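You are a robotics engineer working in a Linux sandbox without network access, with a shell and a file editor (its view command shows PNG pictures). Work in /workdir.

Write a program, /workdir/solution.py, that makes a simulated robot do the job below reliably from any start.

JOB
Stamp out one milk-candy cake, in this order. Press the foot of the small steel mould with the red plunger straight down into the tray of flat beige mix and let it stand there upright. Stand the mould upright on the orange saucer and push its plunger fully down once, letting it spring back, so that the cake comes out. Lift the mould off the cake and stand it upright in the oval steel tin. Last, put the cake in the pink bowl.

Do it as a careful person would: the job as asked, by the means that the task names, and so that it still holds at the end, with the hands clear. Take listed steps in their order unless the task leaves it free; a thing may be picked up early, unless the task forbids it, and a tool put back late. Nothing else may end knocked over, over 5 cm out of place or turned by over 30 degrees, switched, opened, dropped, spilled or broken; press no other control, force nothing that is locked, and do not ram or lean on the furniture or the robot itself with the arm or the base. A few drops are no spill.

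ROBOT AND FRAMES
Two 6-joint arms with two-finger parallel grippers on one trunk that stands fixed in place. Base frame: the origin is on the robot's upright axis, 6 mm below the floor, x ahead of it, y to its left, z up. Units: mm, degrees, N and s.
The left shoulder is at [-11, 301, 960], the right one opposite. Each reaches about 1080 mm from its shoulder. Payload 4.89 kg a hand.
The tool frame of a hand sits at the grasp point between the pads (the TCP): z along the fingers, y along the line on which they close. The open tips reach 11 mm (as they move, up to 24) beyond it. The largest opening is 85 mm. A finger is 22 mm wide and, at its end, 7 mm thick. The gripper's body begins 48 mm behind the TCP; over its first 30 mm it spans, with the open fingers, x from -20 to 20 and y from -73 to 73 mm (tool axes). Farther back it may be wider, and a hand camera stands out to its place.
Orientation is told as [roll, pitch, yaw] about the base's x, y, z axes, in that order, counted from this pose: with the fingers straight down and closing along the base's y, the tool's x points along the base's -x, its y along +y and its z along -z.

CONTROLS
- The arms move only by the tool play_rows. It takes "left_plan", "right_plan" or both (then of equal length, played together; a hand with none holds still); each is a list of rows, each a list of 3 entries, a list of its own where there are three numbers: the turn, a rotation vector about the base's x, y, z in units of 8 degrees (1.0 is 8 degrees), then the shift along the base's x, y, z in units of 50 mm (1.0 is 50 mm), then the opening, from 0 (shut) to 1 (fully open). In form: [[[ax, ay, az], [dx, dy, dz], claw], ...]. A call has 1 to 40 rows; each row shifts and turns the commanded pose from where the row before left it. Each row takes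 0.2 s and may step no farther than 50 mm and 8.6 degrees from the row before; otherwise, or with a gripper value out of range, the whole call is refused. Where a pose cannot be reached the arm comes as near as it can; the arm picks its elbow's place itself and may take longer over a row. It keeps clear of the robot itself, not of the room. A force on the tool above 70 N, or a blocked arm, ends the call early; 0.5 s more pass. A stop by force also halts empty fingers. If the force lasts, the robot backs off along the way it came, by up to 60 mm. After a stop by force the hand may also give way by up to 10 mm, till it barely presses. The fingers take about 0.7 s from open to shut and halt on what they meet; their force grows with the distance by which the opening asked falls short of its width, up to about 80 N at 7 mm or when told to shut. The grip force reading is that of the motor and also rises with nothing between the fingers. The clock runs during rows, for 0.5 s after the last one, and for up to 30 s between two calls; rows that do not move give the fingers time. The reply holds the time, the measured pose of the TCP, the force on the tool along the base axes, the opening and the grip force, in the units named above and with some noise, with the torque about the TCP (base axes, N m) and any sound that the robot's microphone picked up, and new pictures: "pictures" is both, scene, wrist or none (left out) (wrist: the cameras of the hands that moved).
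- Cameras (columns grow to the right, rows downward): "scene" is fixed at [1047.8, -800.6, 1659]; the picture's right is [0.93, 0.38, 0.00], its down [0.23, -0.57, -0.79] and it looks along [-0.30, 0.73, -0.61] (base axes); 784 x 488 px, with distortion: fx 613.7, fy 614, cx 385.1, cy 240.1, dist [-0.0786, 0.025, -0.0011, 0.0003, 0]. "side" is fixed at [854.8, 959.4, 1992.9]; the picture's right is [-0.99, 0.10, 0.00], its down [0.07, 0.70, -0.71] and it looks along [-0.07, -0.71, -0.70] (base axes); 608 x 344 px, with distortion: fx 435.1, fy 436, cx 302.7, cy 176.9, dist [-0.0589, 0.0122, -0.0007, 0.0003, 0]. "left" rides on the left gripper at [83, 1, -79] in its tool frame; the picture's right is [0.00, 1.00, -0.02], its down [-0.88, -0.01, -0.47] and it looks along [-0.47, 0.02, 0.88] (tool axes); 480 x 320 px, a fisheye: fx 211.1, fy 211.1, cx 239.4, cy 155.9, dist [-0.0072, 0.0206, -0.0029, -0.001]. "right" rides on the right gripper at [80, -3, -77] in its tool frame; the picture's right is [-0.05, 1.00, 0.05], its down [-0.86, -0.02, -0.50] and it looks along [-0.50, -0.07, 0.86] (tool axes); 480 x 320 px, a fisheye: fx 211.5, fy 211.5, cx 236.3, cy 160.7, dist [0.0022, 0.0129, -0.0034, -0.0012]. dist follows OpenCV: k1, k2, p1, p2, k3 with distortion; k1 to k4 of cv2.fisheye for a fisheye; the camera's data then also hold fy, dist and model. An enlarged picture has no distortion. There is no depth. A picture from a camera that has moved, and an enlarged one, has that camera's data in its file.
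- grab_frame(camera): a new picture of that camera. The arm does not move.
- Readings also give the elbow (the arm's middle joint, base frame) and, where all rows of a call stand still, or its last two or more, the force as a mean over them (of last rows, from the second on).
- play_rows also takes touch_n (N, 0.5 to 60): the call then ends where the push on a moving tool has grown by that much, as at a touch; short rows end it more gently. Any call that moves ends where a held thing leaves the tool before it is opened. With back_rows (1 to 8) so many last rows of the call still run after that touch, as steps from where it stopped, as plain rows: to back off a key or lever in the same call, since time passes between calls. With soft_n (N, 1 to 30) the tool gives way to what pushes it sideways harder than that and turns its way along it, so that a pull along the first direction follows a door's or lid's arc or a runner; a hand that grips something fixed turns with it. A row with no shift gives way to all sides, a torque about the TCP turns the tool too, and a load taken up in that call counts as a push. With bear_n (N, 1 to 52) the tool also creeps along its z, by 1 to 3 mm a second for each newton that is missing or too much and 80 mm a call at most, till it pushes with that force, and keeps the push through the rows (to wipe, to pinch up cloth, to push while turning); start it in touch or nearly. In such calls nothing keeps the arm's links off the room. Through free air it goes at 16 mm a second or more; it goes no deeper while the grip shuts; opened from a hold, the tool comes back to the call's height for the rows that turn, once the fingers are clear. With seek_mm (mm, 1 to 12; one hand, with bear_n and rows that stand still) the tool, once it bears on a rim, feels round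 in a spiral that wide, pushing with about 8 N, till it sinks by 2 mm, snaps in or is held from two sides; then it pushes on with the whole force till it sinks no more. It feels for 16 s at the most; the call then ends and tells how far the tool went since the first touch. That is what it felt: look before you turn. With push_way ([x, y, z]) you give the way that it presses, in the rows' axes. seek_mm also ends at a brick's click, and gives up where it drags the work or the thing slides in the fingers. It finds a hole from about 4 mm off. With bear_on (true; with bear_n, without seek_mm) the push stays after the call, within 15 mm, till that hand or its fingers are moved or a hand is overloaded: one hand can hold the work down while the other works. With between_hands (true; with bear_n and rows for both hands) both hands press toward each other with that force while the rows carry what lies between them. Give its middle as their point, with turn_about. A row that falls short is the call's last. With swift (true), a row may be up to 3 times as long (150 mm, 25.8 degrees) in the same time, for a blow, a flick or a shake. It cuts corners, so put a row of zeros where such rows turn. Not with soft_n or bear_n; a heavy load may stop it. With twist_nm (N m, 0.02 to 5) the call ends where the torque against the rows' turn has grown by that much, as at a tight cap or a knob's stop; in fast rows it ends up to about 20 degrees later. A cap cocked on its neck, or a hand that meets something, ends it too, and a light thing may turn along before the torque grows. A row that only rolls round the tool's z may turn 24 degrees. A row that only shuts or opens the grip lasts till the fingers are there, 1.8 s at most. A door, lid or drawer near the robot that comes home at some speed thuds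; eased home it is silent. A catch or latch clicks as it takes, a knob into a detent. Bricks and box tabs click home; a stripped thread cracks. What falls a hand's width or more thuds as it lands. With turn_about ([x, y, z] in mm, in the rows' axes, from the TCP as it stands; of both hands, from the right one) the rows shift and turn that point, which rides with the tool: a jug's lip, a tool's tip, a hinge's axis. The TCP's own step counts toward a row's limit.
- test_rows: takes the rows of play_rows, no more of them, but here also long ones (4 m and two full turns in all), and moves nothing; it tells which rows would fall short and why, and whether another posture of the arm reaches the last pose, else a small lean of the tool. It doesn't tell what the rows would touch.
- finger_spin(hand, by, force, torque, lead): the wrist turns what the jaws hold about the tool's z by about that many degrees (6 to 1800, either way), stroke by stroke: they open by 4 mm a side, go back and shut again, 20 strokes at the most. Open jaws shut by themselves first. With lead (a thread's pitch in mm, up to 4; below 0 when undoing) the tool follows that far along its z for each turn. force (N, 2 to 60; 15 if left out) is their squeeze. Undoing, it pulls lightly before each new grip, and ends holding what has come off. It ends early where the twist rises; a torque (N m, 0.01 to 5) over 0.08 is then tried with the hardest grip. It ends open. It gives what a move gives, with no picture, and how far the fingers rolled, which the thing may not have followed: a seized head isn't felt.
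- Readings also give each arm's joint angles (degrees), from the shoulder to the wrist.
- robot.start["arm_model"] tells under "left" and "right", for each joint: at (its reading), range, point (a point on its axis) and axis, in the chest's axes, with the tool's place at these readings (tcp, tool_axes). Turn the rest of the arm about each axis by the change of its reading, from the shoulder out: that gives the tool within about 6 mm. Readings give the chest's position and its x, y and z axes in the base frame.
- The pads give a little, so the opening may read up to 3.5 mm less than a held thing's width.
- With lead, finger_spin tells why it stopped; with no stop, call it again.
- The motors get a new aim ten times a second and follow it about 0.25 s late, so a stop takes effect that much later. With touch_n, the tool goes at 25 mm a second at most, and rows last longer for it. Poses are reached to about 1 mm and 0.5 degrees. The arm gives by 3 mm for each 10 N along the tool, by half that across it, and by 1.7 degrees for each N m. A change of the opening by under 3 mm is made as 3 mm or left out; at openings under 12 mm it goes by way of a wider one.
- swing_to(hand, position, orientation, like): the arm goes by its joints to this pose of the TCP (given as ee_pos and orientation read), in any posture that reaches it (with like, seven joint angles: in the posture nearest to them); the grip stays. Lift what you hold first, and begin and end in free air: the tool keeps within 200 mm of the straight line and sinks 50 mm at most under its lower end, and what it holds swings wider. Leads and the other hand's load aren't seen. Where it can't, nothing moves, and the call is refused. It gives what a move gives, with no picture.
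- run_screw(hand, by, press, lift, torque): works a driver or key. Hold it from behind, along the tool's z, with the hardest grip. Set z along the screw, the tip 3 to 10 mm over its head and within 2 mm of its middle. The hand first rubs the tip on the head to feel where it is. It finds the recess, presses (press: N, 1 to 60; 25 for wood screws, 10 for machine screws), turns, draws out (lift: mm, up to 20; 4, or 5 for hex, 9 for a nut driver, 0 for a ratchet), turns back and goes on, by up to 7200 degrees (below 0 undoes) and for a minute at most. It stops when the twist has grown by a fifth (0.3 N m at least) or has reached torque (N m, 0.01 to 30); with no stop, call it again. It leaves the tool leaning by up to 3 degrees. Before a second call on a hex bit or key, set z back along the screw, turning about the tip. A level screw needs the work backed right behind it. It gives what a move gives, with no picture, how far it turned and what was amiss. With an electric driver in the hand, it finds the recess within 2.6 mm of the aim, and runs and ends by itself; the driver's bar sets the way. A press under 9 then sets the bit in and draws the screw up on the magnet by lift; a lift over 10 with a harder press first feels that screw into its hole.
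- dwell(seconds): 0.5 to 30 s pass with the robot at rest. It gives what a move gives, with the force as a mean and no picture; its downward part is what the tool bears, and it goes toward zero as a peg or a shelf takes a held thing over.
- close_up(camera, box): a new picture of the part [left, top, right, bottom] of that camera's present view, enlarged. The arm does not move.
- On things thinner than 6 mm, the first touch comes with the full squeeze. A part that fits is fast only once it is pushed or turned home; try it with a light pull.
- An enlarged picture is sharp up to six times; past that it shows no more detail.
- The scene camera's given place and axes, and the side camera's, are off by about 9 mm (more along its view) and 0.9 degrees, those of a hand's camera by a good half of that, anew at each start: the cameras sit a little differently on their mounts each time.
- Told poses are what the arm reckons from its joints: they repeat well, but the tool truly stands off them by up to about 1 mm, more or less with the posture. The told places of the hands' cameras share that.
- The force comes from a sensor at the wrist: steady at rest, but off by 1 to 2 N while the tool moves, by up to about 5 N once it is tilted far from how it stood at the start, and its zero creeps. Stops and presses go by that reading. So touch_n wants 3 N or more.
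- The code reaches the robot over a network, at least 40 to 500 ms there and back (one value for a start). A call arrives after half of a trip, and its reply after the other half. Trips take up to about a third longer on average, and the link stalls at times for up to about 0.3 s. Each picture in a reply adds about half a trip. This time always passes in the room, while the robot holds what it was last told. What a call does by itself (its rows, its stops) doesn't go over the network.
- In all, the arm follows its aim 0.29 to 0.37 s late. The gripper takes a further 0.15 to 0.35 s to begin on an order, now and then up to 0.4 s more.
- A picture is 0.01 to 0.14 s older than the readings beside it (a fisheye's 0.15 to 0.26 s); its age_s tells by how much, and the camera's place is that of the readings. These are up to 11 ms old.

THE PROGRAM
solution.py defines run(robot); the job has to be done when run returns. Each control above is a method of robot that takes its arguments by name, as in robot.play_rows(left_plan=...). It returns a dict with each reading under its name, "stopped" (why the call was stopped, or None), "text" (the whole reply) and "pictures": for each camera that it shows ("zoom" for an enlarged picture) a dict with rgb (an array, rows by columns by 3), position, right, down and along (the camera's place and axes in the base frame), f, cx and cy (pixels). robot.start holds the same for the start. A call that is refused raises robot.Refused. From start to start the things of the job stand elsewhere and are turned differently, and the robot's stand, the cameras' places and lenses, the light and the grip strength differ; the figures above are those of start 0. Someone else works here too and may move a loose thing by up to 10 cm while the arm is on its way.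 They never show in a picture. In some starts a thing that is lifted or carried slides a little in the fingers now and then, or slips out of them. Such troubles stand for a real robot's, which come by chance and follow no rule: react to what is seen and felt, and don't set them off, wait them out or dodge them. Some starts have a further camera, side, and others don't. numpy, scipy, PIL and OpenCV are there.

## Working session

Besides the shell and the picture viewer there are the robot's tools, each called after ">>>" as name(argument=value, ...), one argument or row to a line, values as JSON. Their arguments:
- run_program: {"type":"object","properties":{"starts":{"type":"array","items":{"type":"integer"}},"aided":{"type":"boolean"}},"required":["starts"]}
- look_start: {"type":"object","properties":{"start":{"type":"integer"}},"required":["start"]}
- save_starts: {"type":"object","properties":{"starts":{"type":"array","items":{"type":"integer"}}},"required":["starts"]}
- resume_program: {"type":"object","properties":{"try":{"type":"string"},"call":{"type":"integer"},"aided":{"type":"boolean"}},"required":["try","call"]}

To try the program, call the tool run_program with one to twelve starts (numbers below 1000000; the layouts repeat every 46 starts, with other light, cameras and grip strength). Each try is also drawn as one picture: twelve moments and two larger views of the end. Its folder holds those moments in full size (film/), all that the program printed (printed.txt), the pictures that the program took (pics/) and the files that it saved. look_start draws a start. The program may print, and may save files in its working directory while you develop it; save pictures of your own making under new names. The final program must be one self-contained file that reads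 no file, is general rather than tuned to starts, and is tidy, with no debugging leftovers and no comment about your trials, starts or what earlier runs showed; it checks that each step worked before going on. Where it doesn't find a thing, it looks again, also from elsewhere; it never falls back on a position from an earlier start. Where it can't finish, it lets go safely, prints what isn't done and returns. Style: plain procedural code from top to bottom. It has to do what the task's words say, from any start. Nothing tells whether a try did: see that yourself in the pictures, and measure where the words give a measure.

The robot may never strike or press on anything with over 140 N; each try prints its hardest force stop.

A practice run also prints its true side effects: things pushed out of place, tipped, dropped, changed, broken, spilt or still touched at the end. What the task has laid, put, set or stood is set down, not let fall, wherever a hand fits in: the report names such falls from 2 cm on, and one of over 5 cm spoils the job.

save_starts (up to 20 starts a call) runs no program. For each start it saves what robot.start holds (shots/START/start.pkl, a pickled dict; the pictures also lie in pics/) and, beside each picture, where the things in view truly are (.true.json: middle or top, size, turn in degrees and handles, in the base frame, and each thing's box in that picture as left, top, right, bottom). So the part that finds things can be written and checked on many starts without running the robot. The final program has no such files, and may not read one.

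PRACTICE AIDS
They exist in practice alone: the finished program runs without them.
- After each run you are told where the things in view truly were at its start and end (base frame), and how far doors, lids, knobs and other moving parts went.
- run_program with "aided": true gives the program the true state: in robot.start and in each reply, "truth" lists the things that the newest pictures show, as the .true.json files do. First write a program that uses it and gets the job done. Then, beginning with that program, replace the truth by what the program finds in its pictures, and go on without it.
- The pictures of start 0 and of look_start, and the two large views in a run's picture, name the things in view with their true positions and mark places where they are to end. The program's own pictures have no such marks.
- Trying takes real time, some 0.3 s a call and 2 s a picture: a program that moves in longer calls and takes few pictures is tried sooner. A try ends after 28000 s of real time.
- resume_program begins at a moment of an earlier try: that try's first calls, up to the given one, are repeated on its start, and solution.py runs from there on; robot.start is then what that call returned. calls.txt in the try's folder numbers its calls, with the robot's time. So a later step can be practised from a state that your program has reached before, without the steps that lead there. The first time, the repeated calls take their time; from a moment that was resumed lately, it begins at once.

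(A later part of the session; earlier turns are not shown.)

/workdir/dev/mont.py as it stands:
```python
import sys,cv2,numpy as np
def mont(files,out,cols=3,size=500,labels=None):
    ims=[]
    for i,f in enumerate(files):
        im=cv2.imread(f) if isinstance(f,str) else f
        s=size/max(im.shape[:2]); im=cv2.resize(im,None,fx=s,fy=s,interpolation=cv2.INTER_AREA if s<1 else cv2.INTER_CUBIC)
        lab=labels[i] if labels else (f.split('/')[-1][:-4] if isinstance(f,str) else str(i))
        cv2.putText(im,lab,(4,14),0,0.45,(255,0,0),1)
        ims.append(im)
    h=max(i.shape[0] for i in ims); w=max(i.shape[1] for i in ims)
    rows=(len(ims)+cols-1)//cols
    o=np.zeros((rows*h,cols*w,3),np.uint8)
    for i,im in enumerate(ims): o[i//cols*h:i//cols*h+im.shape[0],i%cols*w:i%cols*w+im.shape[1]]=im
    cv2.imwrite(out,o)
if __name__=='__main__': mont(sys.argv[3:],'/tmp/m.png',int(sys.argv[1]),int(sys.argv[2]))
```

View /tmp/m.png

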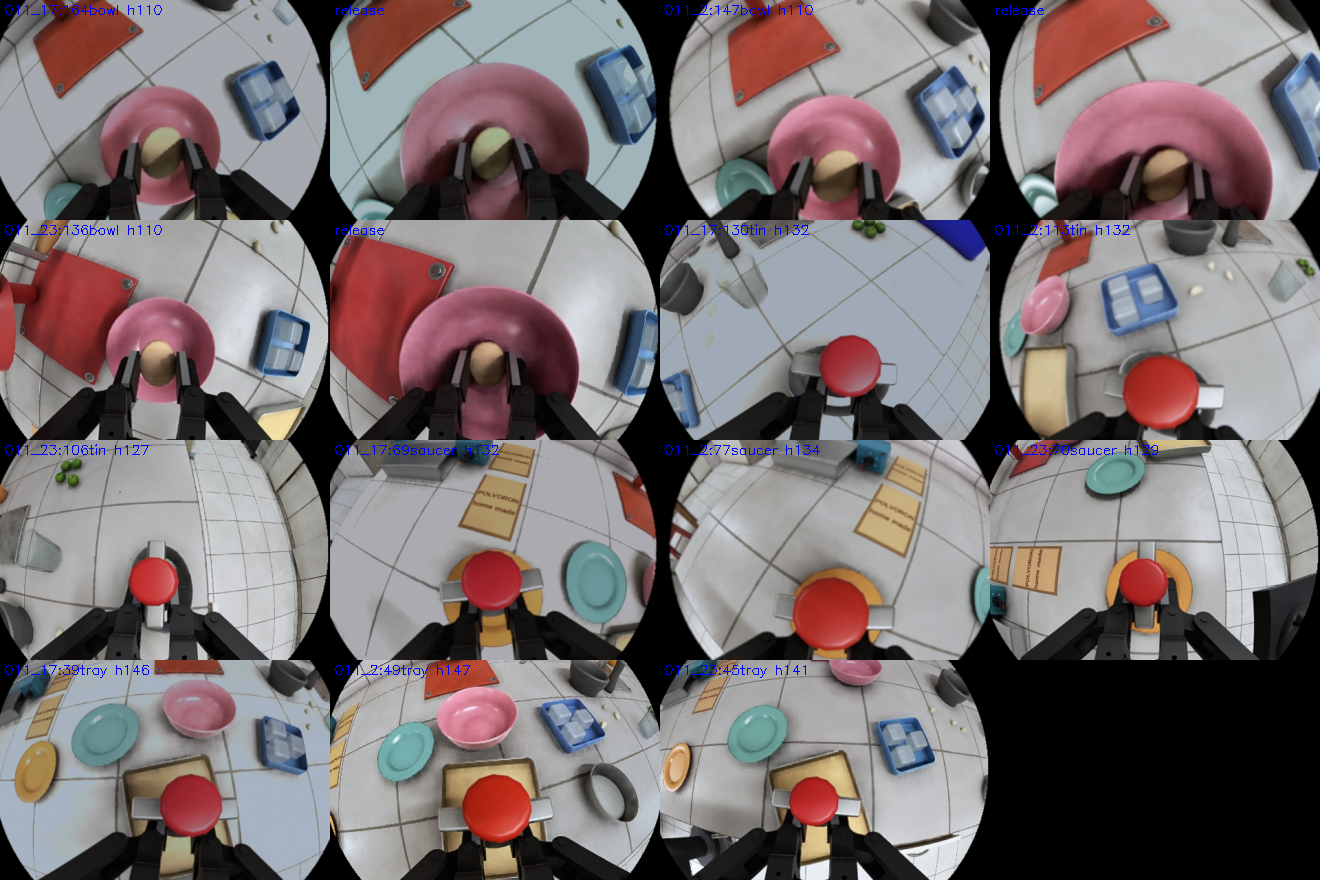

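```bash
cd /workdir && for s in 1 7; do echo "== $s"; grep -v '^ *$' runs/013_start$s/printed.txt | grep -B4 -A4 'fell' | cut -c1-170;  grep -n -i 'short' runs/013_start$s/moves.txt | cut -c1-600; done; sed -n '/^15[0-9] /p;/^16[0-9] /p' runs/013_start101/moves.txt | sed 's/ q\[[^]]*\]//' | cut -c1-150; for s in 1 3 4 5 6 7 25 54 101 148; do grep -m1 'look . mould' runs/013_start$s/printed.txt | cut -c1-150; done; grep -h 'slide\|touch at' runs/013_*/printed.txt | paste - - | cut -c1-100
```

```text
== 1
[100 t164] pick_mould tin
   103 look l mould True sw37 t45 h170 [782.7 411.2 824.5] yaw 33 sc 0.57 sz 0.000 d 0.3 kz 1.5 | err [0.7 0.2] 0.5 yaw -2 tilt 0
   106 look l mould True sw33 t45 h104 [782.5 411.4 824.5] yaw 34 sc 0.56 sz 0.000 d 0.3 kz 1.2 | err [0.5 0.4] 0.5 yaw -1 tilt 0
[111 t181] set_mould left tin 4
Trying again, because the left hand fell 17 mm short
[113 t187] set_mould left tin 4
   116 look l tin True sw5 t45 h170 [ 675.1 -373.5  823.2] yaw 32 sc 0.67 sz 1.020 d 3.9 | err [0.1 2.5] 4.2 yaw 1 tilt 0
slide [-0.1  0.   0.3]
touch at [-0.4  0.   0.7] [0.5, -0.3, 2.4]
63:112 t185.7 left n22 [703.5, -151.5, 989.1] [0.6, 44.6, 152.7] F[1.3, -0.5, 1.1] w16.7 gf36.1 q[33.7, 39.8, 0.0, 80.1, 164.3, 93.8, -175.4] None ['left hand out of reach, approached as far as the arm can: row 19 (row 19: joint 6 at its end (1 is at the shoulder); short by 8.0 mm and 2.0 degrees)']
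64:113 t186.9 left n4 [699.9, -170.5, 989.3] [1.2, 44.9, 151.7] F[1.1, -0.3, 0.6] w16.7 gf35.7 q[34.8, 41.0, 0.0, 78.2, 164.0, 93.4, -175.4] None ['left hand out of reach, approached as far as the arm can: row 2 (row 2: joint 6 at its end (1 is at the shoulder); short by 16.0 mm and 4.0 degrees)']
65:114 t187.9 left n3 [696.9, -180.3, 988.6] [1.2, 44.9, 151.1] F[1.2, -0.6, 0.7] w16.7 gf35.6 q[35.5, 41.6, 0.0, 77.1, 163.5, 93.5, -175.3] None ['left hand out of reach, approached as far as the arm can: row 1 (row 1: joint 6 at its end (1 is at the shoulder); short by 7.0 mm and 3.0 degrees)']
66:115 t188.9 left n3 [695.9, -182.8, 989.6] [1.9, 44.9, 151.2] F[0.8, -0.5, 0.5] w16.7 gf35.8 q[35.5, 41.6, 0.0, 77.0, 163.5, 92.8, -175.3] None ['left hand out of reach, approached as far as the arm can: row 1 (row 1: joint 6 at its end (1 is at the shoulder); short by 4.0 mm and 3.0 degrees)']
== 7
[53 t76] pick_mould saucer
   56 look r mould True sw329 t45 h171 [692.8 119.5 858.9] yaw 10 sc 0.53 sz 0.000 d 0.2 kz 1.3 | err [-1.2 -0.5] -0.1 yaw -1 tilt 0
   59 look r mould True sw331 t45 h117 [692.6 119.6 858.9] yaw 11 sc 0.52 sz 0.000 d 0.2 kz 1.0 | err [-1.4 -0.4] -0.1 yaw 0 tilt 0
[64 t92] set_mould right saucer 4
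Trying again, because the right hand fell 18 mm short
[69 t112] set_mould right saucer 4
   71 look r saucer True sw29 t45 h170 [648.6 271.9 846.9] yaw 0 sc 0.83 sz 1.020 d 1.2 | err [0.6 2.9] 4.9 yaw 73 tilt 0
slide [-0.3  0.   0.3]
touch at [-0.4 -0.6  0.1] [-0.4, -1.9, -0.9]
35:68 t110.8 right n30 [677.9, 70.8, 1017.1] [0.7, 43.9, -145.9] F[-0.2, -0.9, -2.9] w17.2 gf33.6 q[27.5, 28.8, 0.0, 93.6, 166.1, 86.2, 175.3] None ['right hand out of reach, approached as far as the arm can: row 28 (row 28: joint 6 at its end (1 is at the shoulder); short by 21.0 mm and 4.0 degrees)']
36:69 t111.7 right n3 [679.3, 72.4, 1016.8] [0.8, 43.8, -145.9] F[-0.4, -1.1, -2.7] w17.2 gf33.7 q[27.6, 29.1, 0.0, 93.2, 166.0, 86.3, 175.3] None ['right hand out of reach, approached as far as the arm can: row 1 (row 1: joint 6 at its end (1 is at the shoulder); short by 18.0 mm and 4.0 degrees)']
64:112 t182.7 left n16 [700.9, -131.6, 1011.7] [0.3, 45.1, 153.6] F[-0.6, 0.9, -1.1] w17.2 gf33.1 q[32.8, 36.5, 0.0, 82.4, 163.8, 94.2, -175.4] None ['left hand out of reach, approached as far as the arm can: row 14 (row 14: joint 6 at its end (1 is at the shoulder); short by 9.0 mm and 2.0 degrees)']
151 t245.1 left n6 [924.5, 202.4, 913.8] [0.4, 22.4, -167.4] F[-0.7, -0.8, 0.7] w28.3 gf0.0 None []
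152 t249.8 left n21 [924.4, 201.8, 843.3] [-0.1, 22.5, -167.6] F[-0.3, -0.5, 0.5] w29.7 gf2.3 stopped in row 20 (left hand): the force on the tool cha
153 t252.8 left n11 [924.2, 201.8, 973.7] [-0.1, 22.5, -167.6] F[-0.4, -1.0, 0.2] w29.7 gf2.4 None []
154 t255.0 left n4 [879.6, 192.0, 973.6] [-0.1, 22.5, -167.6] F[-0.1, -0.7, 0.4] w29.7 gf2.1 None []
156 t257.2 left n6 [924.4, 201.8, 914.5] [-0.1, 22.5, -167.6] F[-0.6, -0.7, 0.6] w29.7 gf2.4 None []
157 t262.3 left n22 [924.4, 201.5, 841.2] [0.4, 22.4, -167.4] F[0.0, -0.7, 1.6] w29.7 gf1.7 stopped in row 22 (left hand): the force on the tool chang
158 t265.3 left n11 [924.4, 201.2, 972.9] [-0.1, 22.4, -167.6] F[-0.3, -0.8, 0.1] w29.7 gf2.9 None []
159 t267.4 left n4 [879.4, 192.1, 974.2] [-0.1, 22.5, -167.6] F[-0.2, -0.8, 0.4] w29.7 gf2.8 None []
161 t269.6 left n6 [924.0, 202.3, 914.0] [0.4, 22.6, -167.4] F[-0.4, -0.7, 0.7] w29.7 gf2.6 None []
162 t274.4 left n21 [924.3, 202.3, 840.9] [-0.2, 22.7, -167.6] F[-0.4, -1.1, 2.3] w29.7 gf2.2 stopped in row 21 (left hand): the force on the tool cha
163 t277.4 left n11 [924.5, 202.1, 974.1] [-0.2, 22.6, -167.6] F[-0.6, -1.0, -0.5] w29.7 gf2.1 None []
164 t279.5 left n4 [878.4, 191.9, 974.1] [0.4, 22.6, -167.4] F[-0.4, -0.7, 0.3] w29.7 gf2.2 None []
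166 t281.7 left n6 [924.4, 202.0, 913.2] [-0.2, 22.6, -167.6] F[-0.7, -0.6, 0.7] w29.7 gf2.4 None []
167 t286.7 left n21 [924.8, 201.7, 840.6] [-0.2, 22.8, -167.6] F[-0.7, -0.6, 3.6] w29.7 gf1.9 None []
168 t288.1 left n3 [924.4, 202.1, 840.1] [0.4, 22.4, -167.4] F[-1.0, -0.5, 5.6] w29.7 gf2.8 None []
169 t290.5 left n4 [924.3, 201.8, 840.3] [0.3, 22.2, -167.4] F[-0.4, -0.6, 0.9] w37.1 gf0.1 None []
   20 look r mould True sw317 t25 h186 [ 604.  -119.2  819.7] yaw 163 sc 0.51 sz 0.000 d 0.9 kz -0.3 | err [0.  0.8] 0.7 yaw 0 tilt 0
   20 look r mould True sw330 t45 h191 [760.6 -16.9 928.1] yaw 170 sc 0.50 sz 0.000 d 0.4 kz 0.0 | err [-0.4  1.1] 0.1 yaw -2 tilt 0
   21 look l mould True sw34 t45 h194 [809.  -45.9 915.7] yaw 62 sc 0.50 sz 0.000 d 0.6 kz -0.1 | err [-0.   1.1] -1.3 yaw 0 tilt 0
   20 look l mould True sw32 t45 h198 [941.4  20.7 919.2] yaw 27 sc 0.40 sz 0.000 d 1.5 kz -0.4 | err [-1.6  0.7] 1.2 yaw 1 tilt 0
   20 look r mould True sw344 t45 h195 [ 928.8 -419.6  917.9] yaw 137 sc 0.55 sz 0.000 d 0.5 kz -0.1 | err [-0.2  1.4] -3.1 yaw 0 tilt 0
   20 look r mould True sw331 t25 h201 [ 636.9 -202.6  841.9] yaw 171 sc 0.54 sz 0.000 d 1.1 kz 0.3 | err [-0.1  0.4] -0.1 yaw 0 tilt 0
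   20 look r mould True sw329 t45 h196 [ 837.1 -165.2  926.5] yaw 31 sc 0.39 sz 0.000 d 0.2 kz 0.5 | err [-0.9 -0.2] -1.5 yaw 0 tilt 0
   21 look r mould True sw19 t25 h196 [ 384.7 -986.   930.9] yaw 171 sc 0.48 sz 0.000 d 0.3 kz -1.5 | err [-1.3 -2. ] 0.9 yaw 0 tilt 0
   21 look l mould True sw33 t45 h204 [867.2 -68.8 803.9] yaw 7 sc 0.37 sz 0.000 d 0.1 kz 0.8 | err [-0.8  1.2] -1.1 yaw 1 tilt 0
   21 look r mould True sw329 t45 h184 [780.3 -81.9 920.6] yaw 53 sc 0.47 sz 0.000 d 0.2 kz -0.9 | err [ 0.3 -1.9] -1.4 yaw -1 tilt 0
slide [ 0.2 -0.3  0.2]	touch at [ 0.2 -0.4  0.1] [0.4, -0.1, 2.1]
slide [ 0.1 -0.   0.1]	touch at [-0.1  0.1 -1.2] [-0.1, 0.3, 1.3]
slide [-0.1  0.   0.3]	touch at [-0.4  0.   0.7] [0.5, -0.3, 2.4]
slide [-0.2  0.5  0.1]	touch at [-0.3 -0.   0.4] [-0.6, -1.0, 2.4]
slide [-0.4  0.3  0.4]	touch at [ 0.2 -0.2 -1. ] [-0.2, 0.6, 1.8]
slide [  1.7   0.2 -31.9]	touch at [ 0.2  0.2 33.6] [-0.7, -1.5, 2.8]
slide [-0.3 -0.5  0.3]	touch at [ 0.3 -0.2  0.8] [-1.6, 0.5, 0.2]
slide [ 0.1 -0.  -0.1]	touch at [ 0.1 -0.4 -0.3] [-1.8, 0.5, -0.1]
slide [-0.2 -0.1 -5.7]	touch at [ 0.3 -0.3  6.5] [-1.3, 0.0, 1.5]
slide [-0.2  0.2  0.2]	touch at [-0.7  0.6  0.9] [0.4, -1.4, 1.7]
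slide [-0.1 -0.   0.3]	touch at [ 0.7  0.3 -0.6] [1.0, -2.6, 2.0]
slide [0.2 0.2 0.6]	touch at [-0.   0.3  0.9] [1.5, -3.2, 0.0]
slide [ 0.2  0.2 -0.1]	touch at [ 0.1 -0.4  0.5] [-1.3, -1.1, 2.9]
slide [0.2 0.1 0.2]	touch at [ 0.5 -0.2 -0.6] [-1.0, 0.1, 1.9]
slide [0.1 0.  0.6]	touch at [0.1 0.2 0.2] [-2.5, -3.3, 2.4]
slide [-0.1  0.1  0.6]	touch at [ 0.2 -0.3  1.3] [-0.2, -1.5, 3.7]
slide [ 0.4 -0.4  0.2]	touch at [ 0.2 -0.1 -0.4] [0.7, -0.2, 1.0]
slide [ 3.3 -0.1 -2.7]	touch at [-0.4  0.4  4.9] [0.4, -1.3, 2.3]
slide [-0.2  0.4  0.3]	touch at [0.9 0.3 0.5] [-0.1, -0.4, 2.3]
slide [-0.2  0.4 -0.2]	touch at [ 0.5 -0.4 -0.6] [-1.9, -0.7, 2.2]
slide [-0.6 -0.4  1.2]	touch at [-0.  -0.4 -0.1] [0.4, -0.4, 1.0]
slide [-0.  -0.2  0.1]	touch at [-0.1  0.   0.6] [0.1, 0.7, -0.9]
slide [-0.4  0.1  0.1]	touch at [ 0.5 -0.1 -1. ] [-0.2, 1.1, -0.4]
slide [ 0.1 -0.1  0.8]	touch at [ 0.3 -0.2  0.8] [1.4, -0.1, -0.7]
slide [ 0.2 -0.3 -0.5]	touch at [ 0.4 -0.4  0.5] [0.5, 1.9, -0.1]
slide [ 0.1  0.2 -0.5]	touch at [ 0.3  0.1 -0.3] [0.4, -1.0, 1.5]
slide [-0.2 -0.2  1. ]	touch at [-0.2 -0.2  0.4] [0.6, 1.4, -0.5]
slide [-0.3  0.  -0.1]	touch at [0.4 0.3 0. ] [-0.2, 0.8, -1.2]
slide [-0.3  0.   0.3]	touch at [-0.4 -0.6  0.1] [-0.4, -1.9, -0.9]
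slide [ 0.2 -0.   1.6]	touch at [0.2 0.  0.6] [-0.8, 0.4, 0.5]
```

```bash
cd /workdir && grep -v '^ *$' runs/013_start148/printed.txt | sed -n '/pick_mould tin/,/pick_cake/p' | cut -c1-170; sed -n '/^10[4-9] /p;/^11[0-9] /p' runs/013_start148/moves.txt | sed 's/ q\[[^]]*\]//' | cut -c1-150; grep -n 'grab_frame\|close_up' runs/013_start148/calls.txt | sed -n '44,52p' | cut -c1-80; python3 dev/mont.py 3 420 $(ls runs/013_start148/pics/*.png | grep -v /000_ | sed -n '46,51p')
```

```text
[96 t146] pick_mould tin
   99 look r mould True sw328 t45 h171 [735.3 236.8 926.1] yaw 104 sc 0.73 sz 0.000 d 0.4 kz 0.4 | err [ 0.3 -2.2] -1.9 yaw -1 tilt 0
   102 look r mould True sw330 t45 h108 [735.  237.9 926.1] yaw 104 sc 0.70 sz 0.000 d 1.2 kz 0.2 | err [ 0.  -1.1] -1.9 yaw -1 tilt 0
[107 t164] set_mould right tin 4
   109 look r tin True sw310 t45 h169 [ 733.8 -301.6  924.6] yaw 20 sc 0.72 sz 1.020 d 0.0 | err [-2.2 -4.6] 2.6 yaw -2 tilt 0
slide [-0.2 -0.1 -5.7]
touch at [ 0.3 -0.3  6.5] [-1.3, 0.0, 1.5]
   118 look r tin True sw320 t45 h169 [ 736.3 -300.4  924.6] yaw 20 sc 0.58 sz 0.980 d 2.8 | err [ 0.3 -2.4] 2.6 yaw -2 tilt 0
   120 look r mould True sw320 t45 h169 [ 734.3 -303.4  924.6] yaw 72 sc 0.64 sz 0.000 d 1.8 kz 0.2 | err [-0.7 -1.4] -2.4 yaw -1 tilt 0
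[120 t186] pick_cake
104 t158.9 right n4 [724.6, 235.0, 983.6] [0.0, 44.9, -166.8] F[-2.4, 0.2, -0.7] w18.8 gf84.9 None []
106 t161.9 right n9 [724.6, 235.3, 1013.4] [0.0, 44.8, -166.9] F[-1.6, 0.4, -2.2] w18.8 gf84.6 None []
107 t164.3 right n8 [724.7, 235.4, 1091.5] [0.0, 44.9, -166.9] F[-2.0, 0.5, -2.1] w18.8 gf84.8 None []
108 t167.9 right n14 [728.5, -113.8, 1090.1] [0.4, 45.1, 154.5] F[-1.8, 0.4, -0.2] w18.8 gf84.7 None []
110 t171.1 right n9 [724.0, -297.0, 1091.1] [-0.4, 44.9, 154.1] F[-1.2, -0.3, -0.2] w18.4 gf84.9 None []
111 t172.9 right n5 [724.1, -296.7, 1042.0] [0.1, 45.1, 154.5] F[-1.4, 0.1, 0.1] w18.4 gf84.4 None []
113 t176.3 right n4 [724.8, -297.7, 995.9] [0.1, 45.1, 154.0] F[-1.6, 0.3, 0.5] w18.4 gf85.0 None []
114 t178.8 right n21 [724.6, -297.3, 988.8] [0.1, 45.0, 154.0] F[-1.3, 0.0, 1.5] w18.4 gf84.8 stopped in row 9 (right hand): the force on the tool cha
115 t181.1 right n4 [724.6, -297.3, 988.8] [0.1, 45.0, 154.0] F[-1.5, 0.0, 1.0] w48.0 gf0.1 None []
116 t182.9 right n5 [714.8, -292.2, 993.3] [-0.5, 44.8, 154.1] F[-1.2, 0.4, 0.0] w48.0 gf0.0 None []
117 t186.1 right n12 [627.6, -251.4, 1089.8] [0.1, 45.0, 154.5] F[-1.5, 0.2, 0.0] w48.0 gf0.1 None []
99:99 149.8 s close_up
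101:101 152.2 s grab_frame
102:102 152.5 s close_up
105:105 159.1 s grab_frame
109:109 168.1 s grab_frame
112:112 173.1 s grab_frame
118:118 186.3 s grab_frame
119:119 186.8 s grab_frame
120:120 187.1 s close_up
```

View /tmp/m.png

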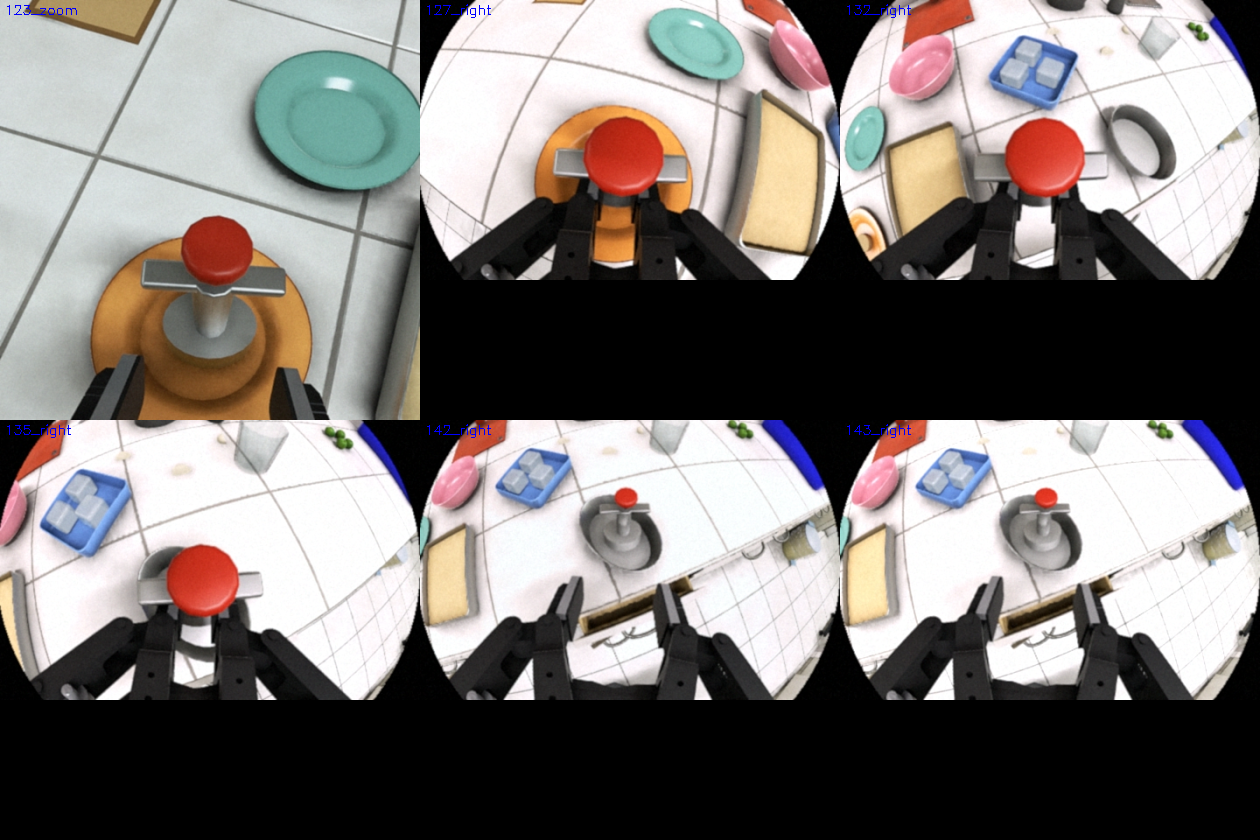

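```bash
cd /workdir && grep -v '^ *$' runs/013_start101/printed.txt | sed -n '/pick_mould tin/,/pick_cake/p' | cut -c1-170; sed -n '/^10[2-9] /p;/^11[0-9] /p' runs/013_start101/moves.txt | sed 's/ q\[[^]]*\]//' | cut -c1-150; python3 dev/mont.py 3 420 $(ls runs/013_start101/pics/*.png | grep -v /000_ | sed -n '46,48p')
```

```text
[97 t144] pick_mould tin
   100 look l mould True sw80 t45 h170 [612.1 364.4 808.8] yaw 59 sc 0.54 sz 0.000 d 0.4 kz -0.6 | err [-0.9  0.4] -1.2 yaw 2 tilt 0
   103 look l mould True sw72 t45 h105 [613.3 364.1 808.8] yaw 58 sc 0.52 sz 0.000 d 1.2 kz -0.3 | err [0.3 0.1] -1.2 yaw 1 tilt 0
[108 t160] set_mould left tin 4
   110 look l tin True sw17 t45 h170 [ 781.7 -286.9  807.4] yaw 60 sc 0.66 sz 1.020 d 4.0 | err [0.7 4.1] 2.4 yaw 1 tilt 0
slide [  1.7   0.2 -31.9]
touch at [ 0.2  0.2 33.6] [-0.7, -1.5, 2.8]
   119 look l tin True sw31 t45 h170 [ 781.7 -288.1  807.4] yaw 60 sc 0.68 sz 0.980 d 1.2 | err [0.7 2.9] 2.4 yaw 1 tilt 0
   121 look l mould True sw31 t45 h170 [ 782.4 -285.7  807.4] yaw 153 sc 0.37 sz 0.000 d 1.4 kz 0.4 | err [-0.6  1.3] -1.6 yaw -2 tilt 0
[121 t182] pick_cake
104 t153.2 left n4 [607.3, 355.2, 863.2] [0.3, 45.1, -121.6] F[-1.1, 0.1, 0.9] w47.9 gf0.1 None []
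105 t155.4 left n4 [607.7, 355.2, 863.2] [0.3, 45.1, -121.6] F[-1.1, 0.6, 1.8] w16.8 gf26.5 None []
107 t158.0 left n8 [608.3, 354.9, 892.9] [-0.3, 45.1, -122.1] F[-0.6, 0.1, 0.1] w16.8 gf26.7 None []
108 t160.4 left n8 [608.0, 355.1, 974.5] [-0.3, 45.1, -122.1] F[-0.6, 0.0, 0.3] w16.4 gf26.8 None []
109 t164.8 left n18 [730.8, -101.1, 973.9] [0.4, 44.9, 165.3] F[-0.4, -2.0, 0.1] w16.4 gf26.9 None []
111 t167.8 left n9 [771.5, -283.7, 973.2] [-0.4, 45.0, 164.9] F[-0.4, -1.5, 0.4] w16.4 gf26.4 None []
112 t169.8 left n5 [771.5, -283.7, 922.5] [0.3, 45.2, 165.5] F[-0.3, -1.7, 0.3] w16.4 gf26.6 None []
114 t172.0 left n3 [771.5, -283.7, 901.3] [-0.3, 45.0, 164.5] F[-0.8, -1.5, 0.4] w16.4 gf27.3 None []
115 t174.6 left n21 [771.6, -283.9, 895.2] [0.0, 44.9, 164.8] F[-0.7, -1.5, 2.8] w16.4 gf26.7 stopped in row 10 (left hand): the force on the tool cha
116 t176.8 left n4 [771.5, -283.9, 895.2] [-0.1, 45.0, 164.7] F[-0.6, -1.8, 1.2] w48.3 gf0.1 None []
117 t179.2 left n8 [761.7, -281.4, 871.9] [-0.1, 45.0, 165.2] F[0.1, -1.9, 0.8] w48.3 gf0.0 None []
118 t182.4 left n12 [662.3, -255.7, 974.3] [-0.1, 45.0, 165.2] F[-0.2, -1.7, -0.1] w48.3 gf0.1 None []
```

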